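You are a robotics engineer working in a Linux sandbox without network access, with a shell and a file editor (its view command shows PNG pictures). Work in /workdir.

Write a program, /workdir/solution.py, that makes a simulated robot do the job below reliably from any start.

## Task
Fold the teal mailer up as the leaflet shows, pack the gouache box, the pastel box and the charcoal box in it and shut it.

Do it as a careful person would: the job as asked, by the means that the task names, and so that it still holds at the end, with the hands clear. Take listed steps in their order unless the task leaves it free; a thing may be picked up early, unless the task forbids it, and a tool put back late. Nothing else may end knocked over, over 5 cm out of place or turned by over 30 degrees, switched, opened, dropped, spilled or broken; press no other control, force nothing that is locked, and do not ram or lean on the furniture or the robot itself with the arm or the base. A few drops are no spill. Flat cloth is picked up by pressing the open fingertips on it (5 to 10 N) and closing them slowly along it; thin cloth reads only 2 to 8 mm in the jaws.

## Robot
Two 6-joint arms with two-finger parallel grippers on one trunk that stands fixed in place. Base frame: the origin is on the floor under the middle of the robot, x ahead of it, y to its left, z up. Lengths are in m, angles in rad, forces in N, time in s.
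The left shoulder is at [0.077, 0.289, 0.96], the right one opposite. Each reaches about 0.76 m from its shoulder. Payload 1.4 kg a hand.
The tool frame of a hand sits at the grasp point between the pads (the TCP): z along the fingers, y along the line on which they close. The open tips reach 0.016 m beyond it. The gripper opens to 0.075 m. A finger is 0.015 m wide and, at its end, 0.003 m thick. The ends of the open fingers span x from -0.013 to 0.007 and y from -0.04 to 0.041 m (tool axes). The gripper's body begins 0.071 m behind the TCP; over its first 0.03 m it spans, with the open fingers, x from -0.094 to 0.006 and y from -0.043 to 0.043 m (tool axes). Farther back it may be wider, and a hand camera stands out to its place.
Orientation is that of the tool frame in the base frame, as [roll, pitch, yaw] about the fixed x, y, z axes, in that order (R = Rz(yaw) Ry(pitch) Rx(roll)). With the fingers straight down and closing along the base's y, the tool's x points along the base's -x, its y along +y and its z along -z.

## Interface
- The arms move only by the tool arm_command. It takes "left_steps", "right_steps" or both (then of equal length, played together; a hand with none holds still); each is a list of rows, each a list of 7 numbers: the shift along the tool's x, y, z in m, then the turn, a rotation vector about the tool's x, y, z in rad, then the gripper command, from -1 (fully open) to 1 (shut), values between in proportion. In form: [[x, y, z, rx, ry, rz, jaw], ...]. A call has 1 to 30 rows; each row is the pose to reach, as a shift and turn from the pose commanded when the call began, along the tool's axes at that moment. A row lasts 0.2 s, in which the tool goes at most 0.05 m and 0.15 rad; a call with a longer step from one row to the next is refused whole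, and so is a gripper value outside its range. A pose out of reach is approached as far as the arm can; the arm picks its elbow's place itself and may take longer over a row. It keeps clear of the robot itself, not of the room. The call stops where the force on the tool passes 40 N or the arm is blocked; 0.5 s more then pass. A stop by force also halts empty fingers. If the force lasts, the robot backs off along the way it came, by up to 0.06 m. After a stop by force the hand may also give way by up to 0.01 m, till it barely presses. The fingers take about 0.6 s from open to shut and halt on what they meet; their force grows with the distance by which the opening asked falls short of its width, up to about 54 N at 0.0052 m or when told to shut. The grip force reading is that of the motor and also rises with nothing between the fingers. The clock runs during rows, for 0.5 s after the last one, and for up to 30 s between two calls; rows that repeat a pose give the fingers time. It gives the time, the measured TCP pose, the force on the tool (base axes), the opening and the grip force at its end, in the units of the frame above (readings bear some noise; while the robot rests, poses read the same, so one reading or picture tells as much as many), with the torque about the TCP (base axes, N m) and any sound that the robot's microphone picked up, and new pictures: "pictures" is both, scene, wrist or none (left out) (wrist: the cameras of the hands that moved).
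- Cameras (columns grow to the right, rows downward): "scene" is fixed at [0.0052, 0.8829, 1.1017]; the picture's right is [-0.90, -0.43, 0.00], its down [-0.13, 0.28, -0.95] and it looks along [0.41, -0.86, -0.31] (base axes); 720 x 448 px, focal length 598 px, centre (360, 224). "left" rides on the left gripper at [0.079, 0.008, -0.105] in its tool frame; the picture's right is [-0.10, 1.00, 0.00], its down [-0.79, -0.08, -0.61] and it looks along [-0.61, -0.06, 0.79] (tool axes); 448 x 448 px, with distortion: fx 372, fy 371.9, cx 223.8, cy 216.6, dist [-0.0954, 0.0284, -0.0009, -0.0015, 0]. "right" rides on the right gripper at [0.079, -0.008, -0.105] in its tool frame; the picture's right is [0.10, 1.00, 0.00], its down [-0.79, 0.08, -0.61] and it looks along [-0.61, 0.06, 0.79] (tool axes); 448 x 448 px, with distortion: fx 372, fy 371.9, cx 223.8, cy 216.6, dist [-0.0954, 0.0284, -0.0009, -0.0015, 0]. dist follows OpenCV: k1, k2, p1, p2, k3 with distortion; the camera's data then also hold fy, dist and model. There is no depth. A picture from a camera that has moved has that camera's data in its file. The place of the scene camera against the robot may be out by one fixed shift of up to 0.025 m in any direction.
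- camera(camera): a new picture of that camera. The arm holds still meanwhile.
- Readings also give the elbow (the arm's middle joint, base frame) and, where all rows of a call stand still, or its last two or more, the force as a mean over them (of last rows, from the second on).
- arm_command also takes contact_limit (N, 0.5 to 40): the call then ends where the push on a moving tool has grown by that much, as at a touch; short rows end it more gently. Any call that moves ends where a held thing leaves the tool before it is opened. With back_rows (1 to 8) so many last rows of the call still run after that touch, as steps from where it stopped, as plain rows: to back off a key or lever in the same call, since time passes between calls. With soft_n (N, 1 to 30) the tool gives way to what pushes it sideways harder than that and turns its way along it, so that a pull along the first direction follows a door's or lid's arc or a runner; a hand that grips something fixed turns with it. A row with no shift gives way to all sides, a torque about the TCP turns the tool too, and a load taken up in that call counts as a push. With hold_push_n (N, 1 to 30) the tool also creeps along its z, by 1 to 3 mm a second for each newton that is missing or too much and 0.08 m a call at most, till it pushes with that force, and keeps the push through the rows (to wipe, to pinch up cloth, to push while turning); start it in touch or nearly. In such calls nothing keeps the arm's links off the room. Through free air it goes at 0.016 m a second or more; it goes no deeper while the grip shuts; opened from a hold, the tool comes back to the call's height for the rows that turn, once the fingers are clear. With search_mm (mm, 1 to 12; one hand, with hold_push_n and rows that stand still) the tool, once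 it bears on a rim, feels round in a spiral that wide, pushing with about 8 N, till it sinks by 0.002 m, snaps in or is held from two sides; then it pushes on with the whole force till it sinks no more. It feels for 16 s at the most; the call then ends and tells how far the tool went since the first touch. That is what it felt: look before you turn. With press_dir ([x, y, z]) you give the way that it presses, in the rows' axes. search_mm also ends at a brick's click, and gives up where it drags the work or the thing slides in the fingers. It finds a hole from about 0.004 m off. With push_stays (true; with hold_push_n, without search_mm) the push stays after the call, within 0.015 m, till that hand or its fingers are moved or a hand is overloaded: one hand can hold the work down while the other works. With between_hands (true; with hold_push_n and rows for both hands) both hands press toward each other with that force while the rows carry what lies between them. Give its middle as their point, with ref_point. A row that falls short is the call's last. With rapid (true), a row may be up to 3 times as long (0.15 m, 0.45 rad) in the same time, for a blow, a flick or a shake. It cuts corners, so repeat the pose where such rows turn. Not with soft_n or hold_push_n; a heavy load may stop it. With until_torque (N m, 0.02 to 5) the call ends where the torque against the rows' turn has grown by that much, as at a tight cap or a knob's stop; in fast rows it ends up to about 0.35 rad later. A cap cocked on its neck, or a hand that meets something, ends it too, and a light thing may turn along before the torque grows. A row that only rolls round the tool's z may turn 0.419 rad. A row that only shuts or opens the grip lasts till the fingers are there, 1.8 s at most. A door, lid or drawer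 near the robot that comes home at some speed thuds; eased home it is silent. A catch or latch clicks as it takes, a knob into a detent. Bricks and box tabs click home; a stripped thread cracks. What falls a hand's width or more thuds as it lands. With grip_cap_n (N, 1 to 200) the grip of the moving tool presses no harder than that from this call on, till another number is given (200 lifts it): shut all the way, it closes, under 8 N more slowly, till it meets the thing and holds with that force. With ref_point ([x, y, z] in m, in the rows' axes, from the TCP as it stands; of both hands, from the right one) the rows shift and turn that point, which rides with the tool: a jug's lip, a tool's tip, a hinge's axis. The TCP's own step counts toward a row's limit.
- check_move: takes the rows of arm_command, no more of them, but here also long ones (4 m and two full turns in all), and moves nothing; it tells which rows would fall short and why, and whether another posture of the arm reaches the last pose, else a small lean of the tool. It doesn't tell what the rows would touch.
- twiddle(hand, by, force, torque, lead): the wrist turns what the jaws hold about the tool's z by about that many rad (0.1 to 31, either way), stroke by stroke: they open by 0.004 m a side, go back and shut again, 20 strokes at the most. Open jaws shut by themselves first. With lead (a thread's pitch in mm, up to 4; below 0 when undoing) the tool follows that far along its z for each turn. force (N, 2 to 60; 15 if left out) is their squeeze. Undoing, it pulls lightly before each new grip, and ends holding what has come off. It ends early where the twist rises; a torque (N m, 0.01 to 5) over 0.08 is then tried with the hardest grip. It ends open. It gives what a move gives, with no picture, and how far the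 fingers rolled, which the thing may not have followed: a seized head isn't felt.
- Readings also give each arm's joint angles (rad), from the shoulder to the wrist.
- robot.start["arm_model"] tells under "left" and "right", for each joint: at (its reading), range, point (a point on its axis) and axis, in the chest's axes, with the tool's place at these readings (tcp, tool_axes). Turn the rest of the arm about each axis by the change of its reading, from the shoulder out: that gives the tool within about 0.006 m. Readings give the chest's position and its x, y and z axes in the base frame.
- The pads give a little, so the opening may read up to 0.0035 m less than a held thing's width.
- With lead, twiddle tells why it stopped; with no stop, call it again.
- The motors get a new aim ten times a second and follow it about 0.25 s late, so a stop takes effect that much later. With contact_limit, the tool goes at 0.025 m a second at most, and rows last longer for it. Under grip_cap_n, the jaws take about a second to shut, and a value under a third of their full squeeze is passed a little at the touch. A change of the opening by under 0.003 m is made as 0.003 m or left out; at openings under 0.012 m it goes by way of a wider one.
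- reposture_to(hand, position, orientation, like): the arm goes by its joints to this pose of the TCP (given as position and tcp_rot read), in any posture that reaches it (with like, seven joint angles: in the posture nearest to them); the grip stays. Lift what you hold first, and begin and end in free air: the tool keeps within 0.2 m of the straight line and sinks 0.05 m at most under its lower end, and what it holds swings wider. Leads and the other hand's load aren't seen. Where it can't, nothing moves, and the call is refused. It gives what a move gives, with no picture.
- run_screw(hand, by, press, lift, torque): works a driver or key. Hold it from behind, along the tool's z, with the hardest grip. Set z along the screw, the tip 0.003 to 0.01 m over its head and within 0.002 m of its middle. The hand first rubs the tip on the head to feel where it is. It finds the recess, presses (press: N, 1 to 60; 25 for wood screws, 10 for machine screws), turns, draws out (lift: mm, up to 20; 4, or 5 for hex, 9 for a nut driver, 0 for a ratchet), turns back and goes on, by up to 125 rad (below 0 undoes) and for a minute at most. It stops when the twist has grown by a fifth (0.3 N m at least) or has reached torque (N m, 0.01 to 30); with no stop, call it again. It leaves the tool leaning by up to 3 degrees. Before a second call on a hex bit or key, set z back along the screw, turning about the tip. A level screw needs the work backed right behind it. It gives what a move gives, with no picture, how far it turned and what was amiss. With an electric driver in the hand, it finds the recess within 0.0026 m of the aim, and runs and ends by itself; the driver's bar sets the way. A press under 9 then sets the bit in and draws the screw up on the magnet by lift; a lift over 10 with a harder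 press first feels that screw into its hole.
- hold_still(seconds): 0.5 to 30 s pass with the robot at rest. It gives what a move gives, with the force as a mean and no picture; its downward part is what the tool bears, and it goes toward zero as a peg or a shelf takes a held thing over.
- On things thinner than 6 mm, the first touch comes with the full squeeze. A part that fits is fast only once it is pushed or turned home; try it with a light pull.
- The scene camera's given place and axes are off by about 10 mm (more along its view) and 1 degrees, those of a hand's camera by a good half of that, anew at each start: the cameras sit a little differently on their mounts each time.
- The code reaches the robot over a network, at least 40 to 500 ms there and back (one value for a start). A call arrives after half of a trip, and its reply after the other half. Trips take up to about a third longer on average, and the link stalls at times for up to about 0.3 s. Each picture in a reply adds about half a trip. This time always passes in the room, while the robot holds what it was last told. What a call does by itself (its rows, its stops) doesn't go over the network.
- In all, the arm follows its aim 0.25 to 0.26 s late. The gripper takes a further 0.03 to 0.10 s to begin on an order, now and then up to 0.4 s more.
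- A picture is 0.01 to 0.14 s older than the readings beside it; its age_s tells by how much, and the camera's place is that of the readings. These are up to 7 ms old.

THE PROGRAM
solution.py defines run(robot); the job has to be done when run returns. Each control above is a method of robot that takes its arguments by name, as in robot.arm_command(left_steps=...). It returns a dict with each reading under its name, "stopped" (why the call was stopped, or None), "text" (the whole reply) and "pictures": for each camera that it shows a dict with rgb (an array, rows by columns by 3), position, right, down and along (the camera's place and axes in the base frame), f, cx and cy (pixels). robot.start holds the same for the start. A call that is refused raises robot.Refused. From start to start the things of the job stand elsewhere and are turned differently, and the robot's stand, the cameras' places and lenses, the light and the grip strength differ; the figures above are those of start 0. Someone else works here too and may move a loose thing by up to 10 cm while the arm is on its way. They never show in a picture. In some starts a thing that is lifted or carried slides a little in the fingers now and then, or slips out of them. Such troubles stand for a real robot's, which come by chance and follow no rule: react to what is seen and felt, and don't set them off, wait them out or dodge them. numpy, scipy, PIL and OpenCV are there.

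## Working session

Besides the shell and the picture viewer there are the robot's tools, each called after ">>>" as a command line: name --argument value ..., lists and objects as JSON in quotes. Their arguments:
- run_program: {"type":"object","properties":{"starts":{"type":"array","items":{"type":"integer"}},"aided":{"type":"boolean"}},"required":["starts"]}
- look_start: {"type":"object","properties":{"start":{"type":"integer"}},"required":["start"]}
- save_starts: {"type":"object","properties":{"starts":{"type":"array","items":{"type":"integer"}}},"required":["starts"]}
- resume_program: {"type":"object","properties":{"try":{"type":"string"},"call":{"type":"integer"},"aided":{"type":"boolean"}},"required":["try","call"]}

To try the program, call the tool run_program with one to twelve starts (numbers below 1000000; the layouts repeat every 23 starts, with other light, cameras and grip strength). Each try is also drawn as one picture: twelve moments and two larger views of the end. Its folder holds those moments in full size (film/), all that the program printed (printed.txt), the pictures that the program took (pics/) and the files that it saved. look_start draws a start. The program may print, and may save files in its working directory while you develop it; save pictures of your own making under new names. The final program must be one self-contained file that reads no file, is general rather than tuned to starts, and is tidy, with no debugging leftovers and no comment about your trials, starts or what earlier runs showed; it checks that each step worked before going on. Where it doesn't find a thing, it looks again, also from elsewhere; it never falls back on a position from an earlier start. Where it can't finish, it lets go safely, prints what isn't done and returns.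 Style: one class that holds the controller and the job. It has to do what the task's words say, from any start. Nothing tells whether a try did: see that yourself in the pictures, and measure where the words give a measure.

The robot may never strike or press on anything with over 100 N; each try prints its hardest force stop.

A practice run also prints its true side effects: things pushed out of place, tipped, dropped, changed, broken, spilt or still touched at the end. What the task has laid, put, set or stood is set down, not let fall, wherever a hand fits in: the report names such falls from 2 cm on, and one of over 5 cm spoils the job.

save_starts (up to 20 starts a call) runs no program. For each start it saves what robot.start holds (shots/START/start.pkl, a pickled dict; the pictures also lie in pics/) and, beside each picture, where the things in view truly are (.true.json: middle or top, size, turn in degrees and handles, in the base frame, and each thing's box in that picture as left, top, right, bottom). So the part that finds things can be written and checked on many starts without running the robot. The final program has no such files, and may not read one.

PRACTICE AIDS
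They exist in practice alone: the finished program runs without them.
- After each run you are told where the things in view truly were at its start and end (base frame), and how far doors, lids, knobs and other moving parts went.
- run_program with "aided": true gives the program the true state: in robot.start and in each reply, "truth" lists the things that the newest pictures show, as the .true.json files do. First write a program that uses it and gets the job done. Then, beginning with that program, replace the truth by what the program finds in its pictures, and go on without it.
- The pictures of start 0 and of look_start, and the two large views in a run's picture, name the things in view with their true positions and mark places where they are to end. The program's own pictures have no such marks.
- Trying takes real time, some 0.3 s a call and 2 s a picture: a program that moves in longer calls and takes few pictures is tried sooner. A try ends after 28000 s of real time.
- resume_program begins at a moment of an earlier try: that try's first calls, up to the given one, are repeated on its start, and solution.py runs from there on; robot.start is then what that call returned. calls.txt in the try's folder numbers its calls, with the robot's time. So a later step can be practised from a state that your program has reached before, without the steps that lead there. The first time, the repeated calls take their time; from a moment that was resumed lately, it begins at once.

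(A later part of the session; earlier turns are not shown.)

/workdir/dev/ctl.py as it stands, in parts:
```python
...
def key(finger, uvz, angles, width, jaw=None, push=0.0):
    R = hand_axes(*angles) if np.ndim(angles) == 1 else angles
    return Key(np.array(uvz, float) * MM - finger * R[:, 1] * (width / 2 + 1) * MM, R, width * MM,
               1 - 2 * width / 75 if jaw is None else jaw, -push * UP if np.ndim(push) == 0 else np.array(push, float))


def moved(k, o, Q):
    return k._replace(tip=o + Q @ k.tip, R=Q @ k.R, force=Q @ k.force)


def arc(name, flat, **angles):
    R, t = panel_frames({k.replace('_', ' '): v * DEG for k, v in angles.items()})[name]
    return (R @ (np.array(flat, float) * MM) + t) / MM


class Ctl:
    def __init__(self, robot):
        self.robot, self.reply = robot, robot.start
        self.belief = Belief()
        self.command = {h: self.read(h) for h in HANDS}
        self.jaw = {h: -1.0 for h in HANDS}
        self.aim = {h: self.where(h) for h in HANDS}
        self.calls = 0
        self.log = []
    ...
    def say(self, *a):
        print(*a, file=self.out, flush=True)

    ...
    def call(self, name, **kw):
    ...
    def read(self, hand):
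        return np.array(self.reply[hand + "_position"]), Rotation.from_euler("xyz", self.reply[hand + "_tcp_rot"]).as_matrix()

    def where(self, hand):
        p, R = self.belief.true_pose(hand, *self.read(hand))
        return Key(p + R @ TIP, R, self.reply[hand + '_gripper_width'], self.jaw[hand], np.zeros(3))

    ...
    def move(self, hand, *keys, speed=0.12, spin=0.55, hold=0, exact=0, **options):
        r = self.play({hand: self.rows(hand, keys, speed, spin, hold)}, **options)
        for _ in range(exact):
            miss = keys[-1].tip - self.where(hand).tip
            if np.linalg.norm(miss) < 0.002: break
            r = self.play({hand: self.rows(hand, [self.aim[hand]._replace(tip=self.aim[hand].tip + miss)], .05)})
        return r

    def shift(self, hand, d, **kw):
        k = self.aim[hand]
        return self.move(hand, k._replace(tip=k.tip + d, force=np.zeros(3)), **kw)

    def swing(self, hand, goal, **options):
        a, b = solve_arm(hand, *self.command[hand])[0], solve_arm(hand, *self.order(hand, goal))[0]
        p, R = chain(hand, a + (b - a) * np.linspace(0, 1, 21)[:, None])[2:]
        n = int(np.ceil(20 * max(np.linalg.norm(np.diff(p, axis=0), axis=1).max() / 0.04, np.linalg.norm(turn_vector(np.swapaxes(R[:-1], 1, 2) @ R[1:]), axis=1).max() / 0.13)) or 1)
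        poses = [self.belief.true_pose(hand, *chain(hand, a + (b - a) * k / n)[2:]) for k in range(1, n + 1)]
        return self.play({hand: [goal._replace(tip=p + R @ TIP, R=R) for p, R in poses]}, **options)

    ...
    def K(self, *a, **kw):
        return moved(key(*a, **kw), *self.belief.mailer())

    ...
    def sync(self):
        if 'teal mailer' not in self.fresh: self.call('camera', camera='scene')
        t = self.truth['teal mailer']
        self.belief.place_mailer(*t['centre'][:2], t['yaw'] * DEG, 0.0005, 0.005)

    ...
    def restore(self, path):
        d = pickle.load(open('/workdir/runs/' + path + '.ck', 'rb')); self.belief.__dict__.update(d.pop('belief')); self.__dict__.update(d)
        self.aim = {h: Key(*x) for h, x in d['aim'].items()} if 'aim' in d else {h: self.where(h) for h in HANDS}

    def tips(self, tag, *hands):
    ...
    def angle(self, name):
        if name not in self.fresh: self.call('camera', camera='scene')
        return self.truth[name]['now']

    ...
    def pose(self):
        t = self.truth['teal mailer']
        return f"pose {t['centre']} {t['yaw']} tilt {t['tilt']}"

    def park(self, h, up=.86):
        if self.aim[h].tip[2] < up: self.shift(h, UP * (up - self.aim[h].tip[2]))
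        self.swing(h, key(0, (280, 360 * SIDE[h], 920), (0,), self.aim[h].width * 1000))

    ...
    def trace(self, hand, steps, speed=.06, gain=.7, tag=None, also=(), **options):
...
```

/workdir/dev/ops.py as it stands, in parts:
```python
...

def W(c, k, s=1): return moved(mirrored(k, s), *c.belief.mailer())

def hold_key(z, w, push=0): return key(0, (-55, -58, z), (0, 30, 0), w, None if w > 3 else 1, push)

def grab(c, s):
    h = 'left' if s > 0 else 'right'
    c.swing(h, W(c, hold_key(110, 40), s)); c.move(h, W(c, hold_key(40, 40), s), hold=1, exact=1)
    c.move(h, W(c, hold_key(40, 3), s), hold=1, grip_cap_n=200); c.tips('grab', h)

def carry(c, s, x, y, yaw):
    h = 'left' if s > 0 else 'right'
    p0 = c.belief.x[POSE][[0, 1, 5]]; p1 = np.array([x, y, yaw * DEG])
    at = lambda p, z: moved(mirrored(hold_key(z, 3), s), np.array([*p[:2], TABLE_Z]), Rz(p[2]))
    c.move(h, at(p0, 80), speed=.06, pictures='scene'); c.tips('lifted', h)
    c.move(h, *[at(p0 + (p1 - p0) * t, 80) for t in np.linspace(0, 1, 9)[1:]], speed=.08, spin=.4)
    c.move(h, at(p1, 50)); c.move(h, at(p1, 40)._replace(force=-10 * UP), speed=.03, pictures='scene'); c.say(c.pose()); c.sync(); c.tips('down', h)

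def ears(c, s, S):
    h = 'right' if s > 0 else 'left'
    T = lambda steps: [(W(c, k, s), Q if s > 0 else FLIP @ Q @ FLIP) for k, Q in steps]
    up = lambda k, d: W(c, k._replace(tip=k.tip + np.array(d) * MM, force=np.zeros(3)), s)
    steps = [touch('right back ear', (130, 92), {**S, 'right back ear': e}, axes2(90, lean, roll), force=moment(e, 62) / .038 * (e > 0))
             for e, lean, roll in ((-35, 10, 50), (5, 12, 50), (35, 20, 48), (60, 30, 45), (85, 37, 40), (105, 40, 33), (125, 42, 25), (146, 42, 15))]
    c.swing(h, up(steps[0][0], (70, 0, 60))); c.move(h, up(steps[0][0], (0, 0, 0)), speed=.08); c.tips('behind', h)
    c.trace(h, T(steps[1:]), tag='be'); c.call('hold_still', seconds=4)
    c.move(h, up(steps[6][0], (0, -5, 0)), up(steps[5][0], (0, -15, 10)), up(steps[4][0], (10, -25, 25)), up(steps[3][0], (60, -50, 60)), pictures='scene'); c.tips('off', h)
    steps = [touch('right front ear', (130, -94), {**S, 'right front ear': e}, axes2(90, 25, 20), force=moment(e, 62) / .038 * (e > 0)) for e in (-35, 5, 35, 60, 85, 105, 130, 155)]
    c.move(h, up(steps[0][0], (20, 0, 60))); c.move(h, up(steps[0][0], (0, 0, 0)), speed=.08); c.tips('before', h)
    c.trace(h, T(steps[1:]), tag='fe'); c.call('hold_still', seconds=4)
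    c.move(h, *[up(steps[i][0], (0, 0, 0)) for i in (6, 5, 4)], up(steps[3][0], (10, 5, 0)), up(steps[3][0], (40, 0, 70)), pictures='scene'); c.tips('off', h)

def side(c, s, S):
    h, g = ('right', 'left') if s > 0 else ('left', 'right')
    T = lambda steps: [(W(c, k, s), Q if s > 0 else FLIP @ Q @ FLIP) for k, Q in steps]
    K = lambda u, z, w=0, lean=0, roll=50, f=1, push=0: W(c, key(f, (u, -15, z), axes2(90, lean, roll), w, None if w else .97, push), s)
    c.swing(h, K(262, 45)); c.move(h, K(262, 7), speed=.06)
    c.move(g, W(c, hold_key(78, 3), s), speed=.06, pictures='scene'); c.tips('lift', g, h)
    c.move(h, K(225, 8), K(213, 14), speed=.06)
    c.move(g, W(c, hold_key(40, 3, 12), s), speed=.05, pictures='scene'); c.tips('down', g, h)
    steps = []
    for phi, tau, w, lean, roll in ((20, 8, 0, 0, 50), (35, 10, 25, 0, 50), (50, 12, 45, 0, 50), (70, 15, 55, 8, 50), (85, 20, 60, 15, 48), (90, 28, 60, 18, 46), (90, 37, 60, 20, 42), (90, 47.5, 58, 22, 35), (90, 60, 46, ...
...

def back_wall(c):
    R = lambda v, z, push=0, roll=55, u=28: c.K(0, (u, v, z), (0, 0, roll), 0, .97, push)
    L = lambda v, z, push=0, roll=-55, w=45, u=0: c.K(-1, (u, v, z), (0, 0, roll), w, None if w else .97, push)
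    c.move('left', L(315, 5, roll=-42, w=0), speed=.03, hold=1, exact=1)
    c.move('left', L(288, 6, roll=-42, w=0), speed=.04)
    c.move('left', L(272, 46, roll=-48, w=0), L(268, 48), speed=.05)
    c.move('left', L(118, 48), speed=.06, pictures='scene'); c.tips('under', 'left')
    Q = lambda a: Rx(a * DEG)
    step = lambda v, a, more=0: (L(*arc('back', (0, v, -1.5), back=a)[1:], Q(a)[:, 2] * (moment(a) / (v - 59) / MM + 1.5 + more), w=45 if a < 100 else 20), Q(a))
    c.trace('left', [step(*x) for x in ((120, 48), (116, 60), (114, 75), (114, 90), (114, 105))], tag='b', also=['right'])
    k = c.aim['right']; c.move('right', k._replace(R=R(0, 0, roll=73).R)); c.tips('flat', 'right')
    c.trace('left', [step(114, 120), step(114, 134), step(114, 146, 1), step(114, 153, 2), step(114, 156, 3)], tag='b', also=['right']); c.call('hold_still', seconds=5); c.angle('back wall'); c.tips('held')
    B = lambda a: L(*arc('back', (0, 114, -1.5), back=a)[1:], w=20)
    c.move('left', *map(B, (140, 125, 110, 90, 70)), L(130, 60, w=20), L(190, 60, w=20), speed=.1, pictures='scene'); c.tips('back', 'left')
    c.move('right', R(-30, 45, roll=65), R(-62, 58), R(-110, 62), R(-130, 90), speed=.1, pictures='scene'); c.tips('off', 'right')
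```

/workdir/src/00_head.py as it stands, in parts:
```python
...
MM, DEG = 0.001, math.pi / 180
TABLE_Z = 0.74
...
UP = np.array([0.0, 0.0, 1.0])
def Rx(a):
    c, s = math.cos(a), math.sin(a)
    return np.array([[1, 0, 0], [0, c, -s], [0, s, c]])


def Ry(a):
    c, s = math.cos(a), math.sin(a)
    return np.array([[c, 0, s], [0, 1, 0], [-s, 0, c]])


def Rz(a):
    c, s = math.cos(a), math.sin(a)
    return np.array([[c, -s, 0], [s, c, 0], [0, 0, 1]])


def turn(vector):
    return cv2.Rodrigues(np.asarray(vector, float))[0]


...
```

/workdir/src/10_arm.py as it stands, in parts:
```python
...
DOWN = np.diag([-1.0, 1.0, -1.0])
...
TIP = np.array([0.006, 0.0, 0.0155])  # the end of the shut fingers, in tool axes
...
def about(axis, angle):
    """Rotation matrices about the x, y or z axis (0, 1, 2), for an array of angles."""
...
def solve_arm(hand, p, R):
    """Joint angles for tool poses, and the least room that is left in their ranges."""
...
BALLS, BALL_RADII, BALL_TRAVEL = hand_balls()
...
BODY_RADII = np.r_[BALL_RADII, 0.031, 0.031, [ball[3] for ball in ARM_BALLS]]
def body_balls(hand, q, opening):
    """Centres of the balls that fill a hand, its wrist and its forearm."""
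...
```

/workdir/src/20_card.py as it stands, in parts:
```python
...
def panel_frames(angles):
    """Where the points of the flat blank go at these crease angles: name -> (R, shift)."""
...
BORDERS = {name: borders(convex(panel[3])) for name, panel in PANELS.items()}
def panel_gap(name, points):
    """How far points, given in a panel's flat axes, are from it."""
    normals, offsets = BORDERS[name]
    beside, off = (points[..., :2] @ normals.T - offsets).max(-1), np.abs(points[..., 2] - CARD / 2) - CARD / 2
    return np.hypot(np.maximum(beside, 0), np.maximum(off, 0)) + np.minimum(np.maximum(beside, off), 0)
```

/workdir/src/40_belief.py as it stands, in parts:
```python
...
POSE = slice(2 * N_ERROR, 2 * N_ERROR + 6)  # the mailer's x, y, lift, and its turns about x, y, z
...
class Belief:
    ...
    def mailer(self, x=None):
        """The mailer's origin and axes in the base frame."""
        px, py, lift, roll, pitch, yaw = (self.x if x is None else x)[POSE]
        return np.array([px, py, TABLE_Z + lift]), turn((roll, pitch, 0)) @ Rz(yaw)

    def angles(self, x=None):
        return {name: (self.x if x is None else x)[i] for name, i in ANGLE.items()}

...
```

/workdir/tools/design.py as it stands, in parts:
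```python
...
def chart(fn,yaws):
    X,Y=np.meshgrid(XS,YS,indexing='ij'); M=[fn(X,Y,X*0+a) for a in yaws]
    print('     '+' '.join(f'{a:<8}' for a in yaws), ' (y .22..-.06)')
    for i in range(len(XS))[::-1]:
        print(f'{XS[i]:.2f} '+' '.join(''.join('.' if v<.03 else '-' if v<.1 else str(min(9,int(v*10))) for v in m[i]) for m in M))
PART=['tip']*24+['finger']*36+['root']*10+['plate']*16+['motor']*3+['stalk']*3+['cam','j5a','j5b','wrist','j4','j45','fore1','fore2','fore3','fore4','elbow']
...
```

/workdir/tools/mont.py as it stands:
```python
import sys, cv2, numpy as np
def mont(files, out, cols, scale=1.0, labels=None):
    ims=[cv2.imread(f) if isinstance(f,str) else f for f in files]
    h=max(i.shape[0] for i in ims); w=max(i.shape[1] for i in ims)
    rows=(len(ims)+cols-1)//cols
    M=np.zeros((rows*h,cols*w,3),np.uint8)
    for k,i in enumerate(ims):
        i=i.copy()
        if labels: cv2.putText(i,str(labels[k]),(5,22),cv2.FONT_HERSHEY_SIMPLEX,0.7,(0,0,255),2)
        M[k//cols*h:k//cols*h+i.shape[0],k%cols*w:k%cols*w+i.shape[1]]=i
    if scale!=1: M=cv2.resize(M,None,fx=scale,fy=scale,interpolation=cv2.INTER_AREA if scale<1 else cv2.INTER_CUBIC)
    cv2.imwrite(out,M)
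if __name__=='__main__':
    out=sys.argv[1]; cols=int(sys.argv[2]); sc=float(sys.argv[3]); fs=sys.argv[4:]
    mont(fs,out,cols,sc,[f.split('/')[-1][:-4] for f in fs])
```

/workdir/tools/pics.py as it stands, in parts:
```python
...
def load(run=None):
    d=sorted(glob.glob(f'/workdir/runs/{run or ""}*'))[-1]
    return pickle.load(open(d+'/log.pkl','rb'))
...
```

>>> resume_program --try "032_start1" --call 161 --aided true

```text
start 1: the program ran to its end; ended at 364 s after 31 calls; force stops 0; side effects: gift box front is still touched; picture: runs/040_start1/film.png
truly, at the start (base frame, m): teal mailer middle [0.419, 0.068, 0.741], turned -85.0 degrees; gouache box middle [0.509, -0.245, 0.748], turned -118.0 degrees; teal mailer inside top [0.423, 0.069, 0.743], turned -85.0 degrees; pastel box middle [0.284, -0.202, 0.748], turned 100.0 degrees; charcoal box middle [0.386, -0.265, 0.748], turned -82.0 degrees; teal mailer front wall middle [0.328, 0.06, 0.741], turned to 0.0 degrees (shut 90.0, open 0.0); teal mailer right inner wall middle [0.439, -0.136, 0.741], turned to 0.0 degrees (shut 90.0, open 0.0); teal mailer right front ear middle [0.34, -0.061, 0.741], turned to -0.0 degrees (shut 90.0, open 0.0); teal mailer right wall top middle [0.435, -0.1, 0.741], turned to 0.0 degrees (shut 90.0, open 0.0); teal mailer left front ear middle [0.317, 0.18, 0.741], turned to -0.0 degrees (shut 90.0, open 0.0); teal mailer right outer wall middle [0.432, -0.063, 0.741], turned to -0.0 degrees (shut 90.0, open 0.0); teal mailer left outer wall middle [0.407, 0.2, 0.741], turned to -0.0 degrees (shut 90.0, open 0.0); teal mailer right back ear middle [0.522, -0.044, 0.741], turned to 0.0 degrees (shut 90.0, open 0.0); teal mailer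 left wall top middle [0.404, 0.236, 0.741], turned to 0.0 degrees (shut 90.0, open 0.0); teal mailer back wall middle [0.512, 0.077, 0.741], turned to -0.0 degrees (shut 90.0, open 0.0); leaflet middle [0.694, -0.328, 0.873], turned -90.0 degrees
truly, at the end (base frame, m): teal mailer middle [0.445, 0.154, 0.742], turned -89.0 degrees; gouache box middle [0.509, -0.245, 0.748], turned -118.0 degrees; teal mailer inside top [0.449, 0.154, 0.743], turned -89.0 degrees; pastel box middle [0.284, -0.202, 0.748], turned 100.0 degrees; charcoal box middle [0.386, -0.265, 0.748], turned -82.0 degrees; teal mailer front wall middle [0.387, 0.153, 0.775], turned to 91.1 degrees (shut 90.0, open 0.0); teal mailer left front ear middle [0.379, 0.274, 0.774], turned to -13.1 degrees (shut 90.0, open 0.0); teal mailer right back ear middle [0.513, 0.034, 0.773], turned to -0.9 degrees (shut 90.0, open 0.0); teal mailer right lid wing middle [0.525, 0.044, 0.865], turned to 1.5 degrees (shut 90.0, open 0.0); teal mailer left outer wall middle [0.443, 0.286, 0.742], turned to 0.2 degrees (shut 90.0, open 0.0); teal mailer back wall middle [0.511, 0.156, 0.775], turned to 78.9 degrees (shut 90.0, open 0.0); teal mailer left back ear middle [0.509, 0.277, 0.773], turned to -0.8 degrees (shut 90.0, open 0.0); teal mailer right outer wall middle [0.448, 0.022, 0.742], turned to 0.7 degrees (shut 90.0, open 0.0); teal mailer right wall top middle [0.448, -0.015, 0.742], turned to 0.0 degrees (shut 90.0, open 0.0); teal mailer lid middle [0.524, 0.156, 0.864], turned to 4.4 degrees (shut 90.0, open 0.0); teal mailer left lid wing middle [0.522, 0.268, 0.865], turned to 0.2 degrees (shut 90.0, open 0.0)
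truly, parts that move: teal mailer front wall turns from 90 (shut) to 0 (open) degrees: 0 at the start, 0 to 148.3 on the way, 91.1 at the end; teal mailer right inner wall turns from 90 (shut) to 0 (open) degrees: 0 at the start, 0 to 0 on the way, -0 at the end; teal mailer right front ear turns from 90 (shut) to 0 (open) degrees: -0 at the start, -27.8 to -0 on the way, -13.1 at the end; teal mailer right wall top turns from 90 (shut) to 0 (open) degrees: 0 at the start, -0.1 to 0 on the way, 0 at the end; teal mailer left front ear turns from 90 (shut) to 0 (open) degrees: -0 at the start, -27.8 to -0 on the way, -13.1 at the end; teal mailer right outer wall turns from 90 (shut) to 0 (open) degrees: -0 at the start, -0 to 0.8 on the way, 0.7 at the end; teal mailer left outer wall turns from 90 (shut) to 0 (open) degrees: -0 at the start, -0 to 0.2 on the way, 0.2 at the end; teal mailer right back ear turns from 90 (shut) to 0 (open) degrees: 0 at the start, -13 to 0.3 on the way, -0.9 at the end
EXC
```

```bash
cd /workdir; cat $(ls -d runs/* | tail -1)/log.txt | cut -c1-200
```

```text
under #166 l:L1,150,5 R1,123,43 A0,-0,-54 w44.4 g0 F2,3,-2 | 8,-8,1 y1 t0 bw=35 fw=146 lfe=-17 l=13 rfe=-21 tf=14 
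b0 m[-1. -5. -4.] x[0. 0. 0.] #167 l:L1,129,12 R2,103,51 A0,-1,-57 w44.4 g0 F2,4,-2 r:34,-19,31 A-1,1,56 w0.0 g40 F-3,-5,10 | 8,-8,1 y1 t0 bw=45 l=6 
b2 m[-1.  5.  4.] x[ 0. -4.  0.] #169 l:L1,106,10 R1,79,48 A0,0,-54 w44.4 g0 F1,5,-0 r:34,-19,30 A-1,1,56 w0.0 g40 F-2,-5,10 | 8,-8,1 y1 t0 bw=61 lfe=-22 l=4 rfe=-22 
b4 m[ 0. 12.  3.] x[-0. -2.  2.] #171 l:L-0,66,27 R-0,53,45 A0,0,-53 w20.0 g0 F-0,5,0 r:34,-19,30 A-1,1,56 w0.0 g40 F-2,-5,10 | 8,-9,1 y2 t0 bw=88 l=2 
flat #172 r:35,-19,30 A-1,1,74 w0.0 g40 F1,-6,10 | 8,-9,1 y2 t0 bw=90 fw=147 lfe=-25 rfe=-25 
b0 m[-1.  6.  2.] x[0. 0. 0.] #173 l:L1,52,28 R1,39,46 A0,0,-54 w20.0 g0 F-0,3,1 r:35,-19,30 A-1,1,74 w0.0 g40 F0,-4,9 | 8,-9,1 y2 t0 bw=106 
b2 m[-1.  4.  5.] x[-0.  1.  1.] #175 l:L1,33,19 R1,21,37 A1,-0,-54 w20.0 g0 F-0,8,10 r:35,-19,30 A-1,1,74 w0.0 g40 F1,-4,8 | 8,-9,1 y2 t0 bw=135 
b4 m[-1.  0.  7.] x[0. 6. 9.] #177 l:L1,26,15 R1,13,33 A1,-1,-55 w19.8 g0 F0,13,17 r:38,-22,30 A-1,1,74 w0.0 g41 F-0,-7,9 | 12,-15,1 y4 t0 bw=140 fw=148 lbe=-7 lfe=-27 rbe=-7 rfe=-27 
held #178 | 12,-15,1 y4 t0 bw=142 lbe=-13 rbe=-13 
back #179 l:L1,202,44 R0,189,62 A-0,0,-55 w20.2 g0 F3,1,-2 | 8,-10,1 y6 t0 bw=82 lbe=-1 rbe=-1 
off #180 r:26,-129,87 A0,-1,55 w0.0 g40 F-1,1,-2 | 1,-3,1 y5 t0 bw=81 fw=89 lfe=-13 rfe=-13 
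route left 5 41
grab #186 l:-55,-58,41 A0,30,-0 w2.5 g57 F1,1,0 | 0,1,2 y0 t0 fw=90 
lifted #187 l:-56,-56,76 A-0,30,1 w2.3 g57 F0,3,0 | -2,1,19 y0 t17 bw=76 fw=72 
pose [0.446, 0.153, 0.742] -89.0 tilt 0
down #191 l:-56,-58,38 A-0,29,-1 w2.5 g57 F-0,-1,10 | 0,0,2 y0 t0 bw=73 fw=91 
route right 4 27
         ~~~^^^
  File "solution.py", line 836, in exp
    ears(c, 1, S); c.say(c.pose())
    ~~~~^^^^^^^^^
  File "solution.py", line 739, in ears
    c.swing(h, up(steps[0][0], (70, 0, 60))); c.move(h, up(steps[0][0], (0, 0, 0)), speed=.08); c.tips('behind', h)
                                              ~~~~~~^^^^^^^^^^^^^^^^^^^^^^^^^^^^^^^^^^^^^^^^^^
  File "solution.py", line 605, in move
    r = self.play({hand: self.rows(hand, keys, speed, spin, hold)}, **options)
  File "solution.py", line 569, in play
    poses = {h: [self.order(h, k) for k in rows] for h, rows in paths.items()}
                 ~~~~~~~~~~^^^^^^
  File "solution.py", line 563, in order
    if m < 0: raise RuntimeError(f'{hand} out of reach {q} {m}')
              ^^^^^^^^^^^^^^^^^^^^^^^^^^^^^^^^^^^^^^^^^^^^^^^^^^
RuntimeError: right out of reach [ 0.345  1.569 -1.331 -0.876  0.741 -0.635] -0.09861997187419869
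```

```bash
cd /workdir
python3 - <<'E'
import json,glob
for n in range(23):
    seen={}
    for f in glob.glob(f'/workdir/shots/{n}/pics/*.true.json'):
        d=json.load(open(f))
        for t in (d if isinstance(d,list) else d.get('things',[])): seen[t['name']]=t
    if n==0: print([k for k in seen if 'mailer ' not in k], list(d)[:5] if isinstance(d,dict) else '', seen.get('leaflet'))
    g=lambda k: (seen[k]['centre'][:2],seen[k]['yaw']) if k in seen else None
    print(n,*[f"{k[:3]} {g(k)[0][0]:.2f},{g(k)[0][1]:.2f},{g(k)[1]:.0f}" if g(k) else k[:3]+' -' for k in ('teal mailer','leaflet','gouache box','pastel box','charcoal box')])
E
cat tools/lib2.py
```

```text
['teal mailer', 'gouache box', 'pastel box', 'charcoal box'] ['time_s', 'things'] None
0 tea 0.40,0.20,-21 lea - gou 0.48,-0.06,106 pas 0.52,-0.23,-174 cha 0.32,-0.24,154
1 tea 0.42,0.07,-85 lea 0.69,-0.33,-90 gou 0.51,-0.24,-118 pas 0.28,-0.20,100 cha 0.39,-0.27,-82
2 tea 0.30,0.17,-104 lea - gou 0.48,-0.07,156 pas 0.27,-0.15,-83 cha 0.42,-0.21,47
3 tea 0.44,0.11,-63 lea - gou 0.54,-0.31,-178 pas 0.41,-0.34,30 cha 0.45,-0.14,-25
4 tea 0.37,0.18,-39 lea - gou 0.33,-0.09,29 pas 0.32,-0.24,-105 cha 0.45,-0.27,138
5 tea 0.29,0.20,-60 lea - gou 0.59,0.06,150 pas 0.64,-0.25,-135 cha 0.62,-0.14,69
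6 tea 0.36,0.12,-106 lea - gou 0.48,-0.30,-166 pas 0.27,-0.23,-3 cha 0.28,-0.38,-112
7 tea 0.41,0.10,-101 lea - gou 0.41,-0.22,111 pas 0.51,-0.29,-106 cha 0.35,-0.41,-16
8 tea 0.42,0.11,-79 lea - gou 0.43,-0.33,81 pas 0.31,-0.13,-78 cha 0.50,-0.21,49
9 tea 0.36,0.16,-84 lea 0.68,-0.19,-91 gou 0.43,-0.19,-92 pas 0.30,-0.19,59 cha 0.42,-0.34,176
10 tea 0.30,0.13,-23 lea - gou 0.66,-0.04,129 pas 0.49,-0.15,118 cha 0.58,-0.07,-34
11 tea 0.43,0.23,28 lea - gou 0.45,-0.08,154 pas 0.52,-0.29,-74 cha 0.41,-0.25,-25
12 tea 0.46,0.08,-69 lea - gou 0.49,-0.36,104 pas 0.41,-0.39,-91 cha 0.35,-0.20,179
13 tea 0.35,0.09,-76 lea - gou 0.51,-0.17,-27 pas 0.37,-0.17,-135 cha 0.41,-0.31,-148
14 tea 0.45,0.15,-85 lea - gou 0.60,-0.13,-138 pas 0.52,-0.32,154 cha 0.49,-0.17,-86
15 tea 0.33,0.13,-24 lea - gou 0.72,-0.10,29 pas 0.56,-0.22,-52 cha 0.58,-0.09,129
16 tea 0.50,0.14,5 lea - gou 0.50,-0.25,27 pas 0.49,-0.14,-131 cha 0.31,-0.22,-103
17 tea 0.43,-0.04,-56 lea - gou 0.55,-0.27,109 pas 0.36,-0.33,59 cha 0.46,-0.34,-101
18 tea 0.33,0.04,-63 lea - gou 0.45,-0.33,-38 pas 0.32,-0.32,6 cha 0.41,-0.19,28
19 tea 0.51,0.18,13 lea - gou 0.58,-0.09,20 pas 0.38,-0.05,-86 cha 0.50,-0.24,-81
20 tea 0.34,0.18,-86 lea - gou 0.49,-0.19,172 pas 0.30,-0.19,-2 cha 0.40,-0.24,-97
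21 tea 0.32,0.18,-33 lea - gou 0.57,-0.04,-87 pas 0.44,-0.16,-40 cha 0.47,-0.06,-43
22 tea 0.49,0.08,-53 lea - gou 0.51,-0.41,151 pas 0.35,-0.34,105 cha 0.53,-0.26,164
import os; os.environ['OMP_NUM_THREADS']='1'; os.environ['OPENBLAS_NUM_THREADS']='1'
import glob, sys, pickle, json
sys.path.insert(0,'/workdir/tools')
for f in sorted(glob.glob('/workdir/src/*.py')): exec(compile(open(f).read(),f,'exec'))
np.set_printoptions(precision=4, suppress=True, linewidth=170)
from mont import mont
def truth(r): return {t['name'].replace('teal mailer ',''):t for t in r['truth']}
```

```bash
cd /workdir; cat > dev/keys.py <<'E'
def moment(a, length=190): return .008 * length / 190 * np.clip(a, -16, 16)
def axes2(h, lean, roll): return Rz(h * DEG) @ Rx(roll * DEG) @ Ry(-lean * DEG) @ DOWN
FLIP = np.diag([-1., 1, 1])

def mirrored(k, s):
    return k if s > 0 else k._replace(tip=FLIP @ k.tip, R=FLIP @ k.R @ np.diag([1., -1, 1]), force=FLIP @ k.force)

def frame(name, angles): return panel_frames({k: v * DEG for k, v in angles.items()})[name]

def touch(name, flat, angles, R, w=0, finger=0, force=0):
    Q, t = frame(name, angles)
    k = key(finger, (Q @ (np.array([*flat, 0]) * MM) + t) / MM, R, w, None if w else .97, Q[:, 2] * force)
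    B = (k.tip + (BALLS + BALL_TRAVEL * k.width - TIP) @ R.T - t) @ Q
    n, o = BORDERS[name]; beside = np.maximum((B[:, :2] @ n.T - o).max(-1), 0)
    high = np.where(beside < BALL_RADII, B[:, 2] + np.sqrt(np.maximum(BALL_RADII ** 2 - beside ** 2, 0)), -1)
    return k._replace(tip=k.tip - Q[:, 2] * high.max())

def off(k, *d): return k._replace(tip=k.tip + np.array(d) * MM, force=np.zeros(3))
def hold_key(z, w, push=0): return key(0, (-55, -58, z), (0, 30, 0), w, None if w > 3 else 1, push)
def ear_key(z, w, push=0, v=28, u=-95): return key(0, (u, v, z), (90, 38, 0), w, None if w > 3 else 1, push)
def swung(k, at, rv): Q = turn(np.array(rv) * DEG); at = np.array(at) * MM; return k._replace(tip=at + Q @ (k.tip - at), R=Q @ k.R)

def back_ear_keys(b):
    return [touch('right back ear', (132, 92), {'back': b + db, 'right back ear': e}, axes2(90, lean, roll), force=moment(e, 62) / .04 * (e > 0))
            for e, db, lean, roll in ((-15, -3, 30, 50), (15, 3, 30, 50), (40, 8, 32, 48), (65, 8, 35, 45), (88, 3, 38, 40), (108, -3, 42, 33), (128, -8, 45, 24), (148, -12, 45, 14))]

def front_ear_keys():
    return [touch('right front ear', (130, -94), {'front': 90, 'right front ear': e}, axes2(90, 18, 20), force=moment(e, 62) / .038 * (e > 0)) for e in (-35, 5, 35, 60, 85, 105, 130, 155)]

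def flap_key(u, z, w=0, lean=8, roll=55, f=1, push=0): return key(f, (u, -12, z), axes2(90, lean, roll), w, None if w else .97, push)

def side_keys():
    steps = []
    for phi, tau, w, lean, roll in ((20, 6, 0, 8, 55), (35, 8, 25, 8, 52), (50, 10, 45, 8, 50), (70, 12, 55, 10, 50), (85, 16, 60, 15, 48), (90, 28, 60, 18, 46), (90, 37, 60, 20, 42), (90, 47.5, 58, 22, 35), (90, 60, 46, 22, 22), (90, 72.5, 32, 22, 10), (90, 83, 17, 22, 2)):
        A = {'right outer': phi, 'right top': tau, 'right inner': tau}; Q = frame('right inner', A)[0]
        steps.append(key(1, arc('right inner', (210, -12, -1.5), **A), axes2(90, lean, roll), w, None if w else .97, Q[:, 2] * moment(tau, 111) / .042 * (phi < 90 or tau < 40)))
    return steps
E
cat > tools/des2.py <<'E'
import sys; sys.path.insert(0,'/workdir/tools'); from lib2 import *
exec(open('/workdir/dev/ctl.py').read().split('class Ctl')[0]); exec(open('/workdir/dev/keys.py').read())
np.set_printoptions(precision=1)
PART=['tip']*24+['finger']*36+['root']*10+['plate']*16+['motor']*3+['stalk']*3+['cam','j5a','j5b','wrist','j4','j45','fore1','fore2','fore3','fore4','elbow']
def joints(h,k,x,y,yaw):
    Q=about(2,np.radians(yaw)); o=np.stack(np.broadcast_arrays(x,y,TABLE_Z),-1)
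    return solve_arm(h,o+Q@(k.tip-k.R@TIP),Q@k.R)
def platform(B):
    d=np.stack([B[...,0]-.157, np.abs(B[...,2]-.847)-.047],-1)
    return (np.linalg.norm(np.maximum(d,0),axis=-1)+np.minimum(d.max(-1),0)-BODY_RADII)[...,:-3].min(-1)
def leaflet(B,x0=.585,y1=.02):
    d=np.stack([(x0-B[...,0])*.8+(B[...,2]-TABLE_Z)*.6, B[...,1]-y1],-1)
    return (np.linalg.norm(np.maximum(d,0),axis=-1)+np.minimum(d.max(-1),0)-BODY_RADII).min(-1)
def puzzle(B):
    d=np.stack([.44-B[...,1], B[...,2]-TABLE_Z-.025],-1)
    return (np.linalg.norm(np.maximum(d,0),axis=-1)+np.minimum(d.max(-1),0)-BODY_RADII).min(-1)
def room(h,keys,x,y,yaw):
    m=9
    for k in keys:
        q,mm=joints(h,k,x,y,yaw); B=body_balls(h,q,k.width)
        m=np.minimum(m,np.minimum(mm,np.minimum(platform(B)-.015,np.minimum(leaflet(B),puzzle(B)))*10))
    return m
def gapmap(kl,kr,x,y,yaw,names=False):
    a,b=[body_balls(h,joints(h,k,x,y,yaw)[0],k.width)[...,24:,:] for h,k in (('left',kl),('right',kr))]; r=BODY_RADII[24:]
    G=np.sqrt(np.maximum((a*a).sum(-1)[...,:,None]+(b*b).sum(-1)[...,None,:]-2*a@np.swapaxes(b,-1,-2),0))-r[:,None]-r
    if names: i,j=np.unravel_index(G.argmin(),G.shape); return round(G.min()/MM),PART[i+24],PART[j+24]
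    return G.min((-1,-2))
def both(L,R,x,y,yaw,s=1):
    if s<0: L,R=[mirrored(k,-1) for k in R],[mirrored(k,-1) for k in L]
    m=np.minimum(room('left',L,x,y,yaw),room('right',R,x,y,yaw))
    for a in L:
        for b in R: m=np.minimum(m,(gapmap(a,b,x,y,yaw)-.02)*10)
    return m
XS,YS=np.arange(.34,.501,.02),np.arange(.20,-.121,-.04)
def chart(fn,yaws):
    X,Y=np.meshgrid(XS,YS,indexing='ij'); M=[fn(X,Y,X*0+a) for a in yaws]
    print('     '+' '.join(f'{a:<9}' for a in yaws), ' (y .20..-.12)')
    for i in range(len(XS))[::-1]:
        if any((m[i]>.03).any() for m in M): print(f'{XS[i]:.2f} '+' '.join(''.join('.' if v<.03 else '-' if v<.1 else str(min(9,int(v*10))) for v in m[i]) for m in M))
def gap(k,angles,skip=(),first=0):
    B=(k.tip+(BALLS+BALL_TRAVEL*k.width-TIP)@k.R.T)[first:]; r=BALL_RADII[first:]; best=((B[:,2]-r).min(),'table','')
    for n,(R,t) in panel_frames({a:v*DEG for a,v in angles.items()}).items():
        g=panel_gap(n,(B-t)@R)-r
        if n not in skip: best=min(best,(g.min(),n,PART[first+g.argmin()]))
    return round(best[0]/MM),*best[1:]
E
cat > tools/d7.py <<'E'
from des2 import *
Y=(-110,-100,-90,-80,-70)
be=back_ear_keys(80); fe=front_ear_keys()
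for k,(e,b) in zip(be,((-15,77),(15,83),(40,88),(65,88),(88,83),(108,77),(128,72),(148,68))): print((k.tip/MM).round(),gap(k,{'back':b,'front':90,'right back ear':e},['right back ear']),end='; ')
print(); E=[off(be[0],45,5,25),*be,off(fe[0],20,0,60),*fe]
print('ears R'); chart(lambda x,y,a: both([hold_key(40,3)],E,x,y,a),Y)
print('ears L'); chart(lambda x,y,a: both([hold_key(40,3)],E+[mirrored(ear_key(35,40),-1)],x,y,a,-1),Y)
Sd=[flap_key(262,45),flap_key(262,7),*side_keys()]
print('side R'); chart(lambda x,y,a: both([ear_key(35,3)],Sd,x,y,a),Y)
print('side L'); chart(lambda x,y,a: both([ear_key(35,3,v=0)],Sd,x,y,a,-1),Y)
print(gap(ear_key(35,40),{'back':90,'front':90,'left back ear':90,'left front ear':90},first=24))
E
cd tools; python3 d7.py
```

```text
[ 89. 229.  -4.] (-6, 'table', ''); [134.  66.  34.] (27, 'right front ear', 'cam'); [126.  39.  35.] (28, 'right front ear', 'cam'); [114.  28.  36.] (21, 'right wing', 'finger'); [100.  26.  39.] (17, 'right wing', 'root'); [87. 31. 42.] (26, 'right front ear', 'cam'); [75. 39. 43.] (19, 'front', 'cam'); [67. 49. 41.] (10, 'front', 'cam'); 
ears R
     -110      -100      -90       -80       -70        (y .20..-.12)
ears L
     -110      -100      -90       -80       -70        (y .20..-.12)
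0.50 ......... ......... ......... ...----.. ..2333331
0.48 ......... ......... ......... ..122221. .13333331
0.46 ......... ......... ......... -2333332. .12222221
0.44 ......... ......... ..-1111.. -2222222. .--------
0.42 ......... ......... .122222.. ......... .........
0.40 ......... ...---... -------.. ......... .........
0.38 ......... .-1111... ......... ......... .........
0.34 .----.... ......... ......... ......... .........
side R
     -110      -100      -90       -80       -70        (y .20..-.12)
0.50 .13555433 .13555544 .-222221. ......... .........
0.48 .25555555 .25555554 .2444442. ......... .........
0.46 -34554445 -35544455 -3554443- .111--... .........
0.44 133333333 155444445 144444431 122222-.. .........
0.42 111111111 354444444 354444432 2444331.. .........
0.40 ......... 444443344 444433442 3444442-. 1-.......
0.38 ......... 222222222 544333342 44433321. 22111-...
0.36 ......... --------- 443333332 34333331. 333221...
0.34 ......... ......... 222222222 22222222- 111111-..
side L
     -110      -100      -90       -80       -70        (y .20..-.12)
0.50 ......... .......-1 ....24553 ....25553 ....25553
0.48 ......... ......123 ....24554 ....25555 ....25555
0.46 ......... .....1345 ....24555 ....25555 ....25554
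0.44 ......... ....-2455 ....24555 ....24455 ....23333
0.42 ........- ....13555 ....24445 ....24445 ....11111
0.40 ......-22 ....23444 ....24444 ....24444 .........
0.38 .....-133 ....23444 ....24444 ....22222 .........
0.36 .....1111 ....22222 ....23333 ....----- .........
0.34 ......... ......... ....11111 ......... .........
(-7, 'left wing', 'root')
```

```bash
cd /workdir; python3 - <<'E'
s=open('dev/keys.py').read()
s=s.replace("-1)\n    return k._replace(tip=k.tip - Q[:, 2] * high.max())","-1)\n    return k._replace(tip=k.tip - Q[:, 2] * high[:55].max())")
s=s.replace("v=28, u=-95): return key(0, (u, v, z), (90, 38, 0)","v=25, u=-95): return key(0, (u, v, z), (90, 44, 0)")
open('dev/keys.py','w').write(s)
s=open('tools/d7.py').read()
s=s.split("Sd=")[0]+"print(gap(ear_key(35,40),{'back':90,'front':90,'left back ear':90,'left front ear':90},first=24))\nprint('hold');chart(lambda x,y,a: room('left',[ear_key(35,40)],x,y,a),Y)"
open('tools/d7.py','w').write(s)
E
cd tools; python3 d7.py
```

```text
[123. 103.  25.] (18, 'right wing', 'plate'); [134.  66.  34.] (27, 'right front ear', 'cam'); [126.  39.  35.] (28, 'right front ear', 'cam'); [114.  28.  36.] (21, 'right wing', 'finger'); [100.  26.  39.] (17, 'right wing', 'root'); [87. 31. 42.] (26, 'right front ear', 'cam'); [75. 39. 43.] (19, 'front', 'cam'); [67. 49. 41.] (10, 'front', 'cam'); 
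ears R
     -110      -100      -90       -80       -70        (y .20..-.12)
0.50 -12333332 211111111 ......... ......... .........
0.48 -12333333 222222222 --------- ......... .........
0.46 -12222222 233333333 222222222 ......... .........
0.44 --------- 222222222 333333333 111111111 .........
0.42 ......... ......... 222222222 222222222 .........
0.40 ......... ......... --------- 333333333 111111111
0.38 ......... ......... ......... 111111111 333333333
0.36 ......... ......... ......... ......... 222222222
0.34 ......... ......... ......... ......... ---------
ears L
     -110      -100      -90       -80       -70        (y .20..-.12)
0.50 ......... ...1222.. -3333332. .23333331 ..2333332
0.48 ......... ..13333.. 23333332- 133333332 .13333332
0.46 .....--.. .2333331- 333333332 233333333 -22222222
0.44 ...12221. 133333322 333333333 222222222 ---------
0.42 .-233332- 333333333 222222222 ......... .........
0.40 -23333332 333333333 --------- ......... .........
0.38 233333333 111111111 ......... ......... .........
0.36 222222222 ......... ......... ......... .........
0.34 --------- ......... ......... ......... .........
(8, 'left wing', 'root')
hold
     -110      -100      -90       -80       -70        (y .20..-.12)
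0.50 999996433 999997555 999998666 889999777 889999986
0.48 999997655 999998766 888999888 788999999 778999887
0.46 999998766 888999888 778899999 677899999 667899888
0.44 888999988 777899999 667789999 666789999 566788888
0.42 777889999 666789999 556678999 555678998 455688888
0.40 666778999 556678999 455678999 445677777 345666666
0.38 555678999 445567899 444567777 334555555 334444444
0.36 445567899 444556777 333455555 233333333 222222222
0.34 444456777 333455555 223333333 111111111 ---------
```

```bash
cd /workdir; python3 - <<'E'
s=open('dev/ops.py').read()
bw=s[s.index('def back_wall'):]
bw=bw.replace("w=45 if a < 100 else 20)","w=45 if a < 100 else 20 if a < 110 else 0)").replace("back=a)[1:], w=20)","back=a)[1:], w=0)").replace("L(130, 60, w=20), L(190, 60, w=20)","L(130, 60, w=0), L(190, 60, w=0)")
bw=bw.replace("roll=-42","roll=-50").replace("L(288, 6,","L(291, 6,").replace("roll=-48","roll=-52").replace("; c.tips('flat', 'right')","; c.sync()")
new='''def W(c, k, s=1): return moved(mirrored(k, s), *c.belief.mailer())
def T(c, keys, s): return [(W(c, k, s), np.eye(3)) for k in keys]
def hands(s): return ('right', 'left') if s > 0 else ('left', 'right')

def grab(c, s):
    h = hands(s)[1]
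    c.swing(h, W(c, hold_key(110, 40), s)); c.move(h, W(c, hold_key(40, 40), s), hold=1, exact=1)
    c.move(h, W(c, hold_key(40, 3), s), hold=1, grip_cap_n=200); c.tips('grab', h)

def let_go(c, h, up=70):
    k = c.where(h); c.move(h, k._replace(width=.04, jaw=-.07), hold=1); c.shift(h, UP * up * MM)

def carry(c, h, held, x, y, yaw):
    p0 = c.belief.x[POSE][[0, 1, 5]]; p1 = np.array([x, y, yaw * DEG])
    at = lambda p, z: moved(off(held, 0, 0, z), np.array([*p[:2], TABLE_Z]), Rz(p[2]))
    c.move(h, at(p0, 12), speed=.06)
    c.move(h, *[at(p0 + (p1 - p0) * t, 12) for t in np.linspace(0, 1, 9)[1:]], speed=.08, spin=.4)
    c.move(h, at(p1, 0)._replace(force=-10 * UP), speed=.03, pictures='scene'); c.say(c.pose()); c.sync(); c.tips('down', h)

def ears(c, s):
    h = hands(s)[0]; n = h + ' '
    be, fe = back_ear_keys(c.angle('back wall')), front_ear_keys()
    c.swing(h, W(c, off(be[0], 45, 5, 25), s)); c.move(h, W(c, off(be[0], 0, 0, 0), s), speed=.08); c.tips('behind', h)
    c.trace(h, T(c, be[1:], s), tag='be'); c.call('hold_still', seconds=4)
    c.move(h, *[W(c, k, s) for k in (off(be[6], 0, -5, 0), off(be[5], 0, -10, 5), off(be[4], 10, -15, 15), off(be[3], 50, -35, 60))], pictures='scene'); c.tips('off', h)
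    c.S[n + 'back ear'] = 88
    c.swing(h, W(c, off(fe[0], 20, 0, 60), s)); c.move(h, W(c, off(fe[0], 0, 0, 0), s), speed=.08)
    c.trace(h, T(c, fe[1:], s), tag='fe'); c.call('hold_still', seconds=4)
    c.move(h, *[W(c, off(fe[i], 0, 0, 0), s) for i in (6, 5, 4)], W(c, off(fe[3], 10, 5, 0), s), W(c, off(fe[3], 40, 0, 70), s), pictures='scene'); c.tips('off', h)
    c.S[n + 'front ear'] = 88

def pinch_ear(c):
    b = c.S['back'] = c.angle('back wall'); E = lambda z, w, a, push=0: W(c, swung(ear_key(z, w), (0, 59, 1.5), (a - 90, 0, 0))._replace(force=-push * UP))
    c.swing('left', W(c, off(swung(ear_key(35, 40), (0, 59, 1.5), (b - 90, 0, 0)), 0, -40, 55))); c.move('left', E(35, 40, b), hold=1, exact=1)
    c.move('left', E(35, 3, b), hold=1, grip_cap_n=200); c.tips('ear', 'left')
    c.move('left', E(35, 3, 91), speed=.04); c.move('left', E(35, 3, 91, 8), pictures='scene'); c.tips('upright', 'left'); c.S['back'] = 90

def side(c, s, held):
    h, g = hands(s); K = lambda *a, **kw: W(c, flap_key(*a, **kw), s)
    c.swing(h, K(262, 45)); c.move(h, K(262, 7), speed=.06)
    c.move(g, W(c, off(swung(held, (-98, 0, 0), (0, -5, 0)), 0, 0, 4), s), speed=.06, pictures='scene'); c.tips('lift', g, h)
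    c.move(h, K(226, 8), K(213, 16), speed=.06)
    c.move(g, W(c, held._replace(force=-10 * UP), s), speed=.05, pictures='scene'); c.tips('down', g, h)
    for k in side_keys():
        k = W(c, k, s); c.move(h, k, speed=.06, pictures='scene'); c.tips(f'm{((k.tip - c.where(h).tip) @ c.belief.mailer()[1] / MM).round()}', h)
    c.move(h, K(94.5, 28, 11, 22, 0, 0)._replace(jaw=1), hold=3, pictures='scene'); c.tips('squeeze', h)
    c.move(h, K(94.5, 28, 30, 22, 0, 0), hold=2, pictures='scene'); c.tips('open', h)

'''
open('dev/ops.py','w').write(new+bw)
E
cat > dev/e28.py <<'E'
def exp(c):
    c.restore('032_start1/f'); c.blocks = [(np.array([.724, -.328, .87]), 0., np.array([.1, .21, .135]))]; c.fresh = []; c.sync()
    back_wall(c); c.S = {'front': 88, 'back': c.angle('back wall'), 'tuck': 14}
    c.sync(); c.park('right')
    grab(c, 1); carry(c, 'left', hold_key(40, 3), .44, .11, -90); c.S['back'] = c.angle('back wall')
    ears(c, 1); c.say(c.pose()); let_go(c, 'left'); c.park('left'); c.sync(); grab(c, -1)
    ears(c, -1); pinch_ear(c); let_go(c, 'right'); c.sync(); c.tips('free')
    side(c, 1, ear_key(35, 3)); c.say(c.pose())
E
./mk dev/keys.py dev/ops.py dev/plan.py dev/e28.py
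```

```text
(no output)
```

>>> resume_program --try "032_start1" --call 161 --aided true

```text
start 1: the program ran to its end; ended at 494 s after 106 calls; force stops 0; side effects: gift box left back ear is still touched; gift box right inner is still touched; gift box lid is still touched; picture: runs/041_start1/film.png
truly, at the start (base frame, m): teal mailer middle [0.419, 0.068, 0.741], turned -85.0 degrees; gouache box middle [0.509, -0.245, 0.748], turned -118.0 degrees; teal mailer inside top [0.423, 0.069, 0.743], turned -85.0 degrees; pastel box middle [0.284, -0.202, 0.748], turned 100.0 degrees; charcoal box middle [0.386, -0.265, 0.748], turned -82.0 degrees; teal mailer front wall middle [0.328, 0.06, 0.741], turned to 0.0 degrees (shut 90.0, open 0.0); teal mailer right inner wall middle [0.439, -0.136, 0.741], turned to 0.0 degrees (shut 90.0, open 0.0); teal mailer right front ear middle [0.34, -0.061, 0.741], turned to -0.0 degrees (shut 90.0, open 0.0); teal mailer right wall top middle [0.435, -0.1, 0.741], turned to 0.0 degrees (shut 90.0, open 0.0); teal mailer left front ear middle [0.317, 0.18, 0.741], turned to -0.0 degrees (shut 90.0, open 0.0); teal mailer right outer wall middle [0.432, -0.063, 0.741], turned to -0.0 degrees (shut 90.0, open 0.0); teal mailer left outer wall middle [0.407, 0.2, 0.741], turned to -0.0 degrees (shut 90.0, open 0.0); teal mailer right back ear middle [0.522, -0.044, 0.741], turned to 0.0 degrees (shut 90.0, open 0.0); teal mailer left wall top middle [0.404, 0.236, 0.741], turned to 0.0 degrees (shut 90.0, open 0.0); teal mailer back wall middle [0.512, 0.077, 0.741], turned to -0.0 degrees (shut 90.0, open 0.0); leaflet middle [0.694, -0.328, 0.873], turned -90.0 degrees
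truly, at the end (base frame, m): teal mailer middle [0.444, 0.127, 0.741], turned -89.0 degrees; gouache box middle [0.509, -0.245, 0.748], turned -118.0 degrees; pastel box middle [0.284, -0.202, 0.748], turned 100.0 degrees; charcoal box middle [0.386, -0.265, 0.748], turned -82.0 degrees; teal mailer right wall top middle [0.447, 0.031, 0.808], turned to 96.5 degrees (shut 90.0, open 0.0); teal mailer left back ear middle [0.475, 0.222, 0.774], turned to 91.7 degrees (shut 90.0, open 0.0); teal mailer right outer wall middle [0.447, 0.028, 0.775], turned to 88.7 degrees (shut 90.0, open 0.0); teal mailer right inner wall middle [0.446, 0.054, 0.782], turned to 47.3 degrees (shut 90.0, open 0.0); teal mailer right front ear middle [0.413, 0.031, 0.774], turned to 89.4 degrees (shut 90.0, open 0.0); teal mailer left front ear middle [0.409, 0.219, 0.774], turned to 93.3 degrees (shut 90.0, open 0.0); teal mailer left outer wall middle [0.442, 0.259, 0.742], turned to 0.5 degrees (shut 90.0, open 0.0); teal mailer right lid wing middle [0.511, 0.016, 0.866], turned to -1.0 degrees (shut 90.0, open 0.0); teal mailer back wall middle [0.504, 0.128, 0.775], turned to 89.3 degrees (shut 90.0, open 0.0); teal mailer front wall middle [0.385, 0.126, 0.775], turned to 88.4 degrees (shut 90.0, open 0.0); teal mailer left inner wall middle [0.44, 0.332, 0.743], turned to 0.5 degrees (shut 90.0, open 0.0); teal mailer lid middle [0.508, 0.128, 0.866], turned to -2.8 degrees (shut 90.0, open 0.0)
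truly, parts that move: teal mailer front wall turns from 90 (shut) to 0 (open) degrees: 0 at the start, 0 to 148.4 on the way, 88.4 at the end; teal mailer right inner wall turns from 90 (shut) to 0 (open) degrees: 0 at the start, -0.1 to 61.3 on the way, 47.3 at the end; teal mailer right front ear turns from 90 (shut) to 0 (open) degrees: -0 at the start, -27.8 to 149.2 on the way, 89.4 at the end; teal mailer right wall top turns from 90 (shut) to 0 (open) degrees: 0 at the start, -0.1 to 99.3 on the way, 96.5 at the end; teal mailer left front ear turns from 90 (shut) to 0 (open) degrees: -0 at the start, -27.8 to 160.7 on the way, 93.3 at the end; teal mailer right outer wall turns from 90 (shut) to 0 (open) degrees: -0 at the start, -0 to 90.4 on the way, 88.7 at the end; teal mailer left outer wall turns from 90 (shut) to 0 (open) degrees: -0 at the start, -0 to 3.1 on the way, 0.5 at the end; teal mailer right back ear turns from 90 (shut) to 0 (open) degrees: 0 at the start, -26.4 to 141.1 on the way, 89.4 at the end
```

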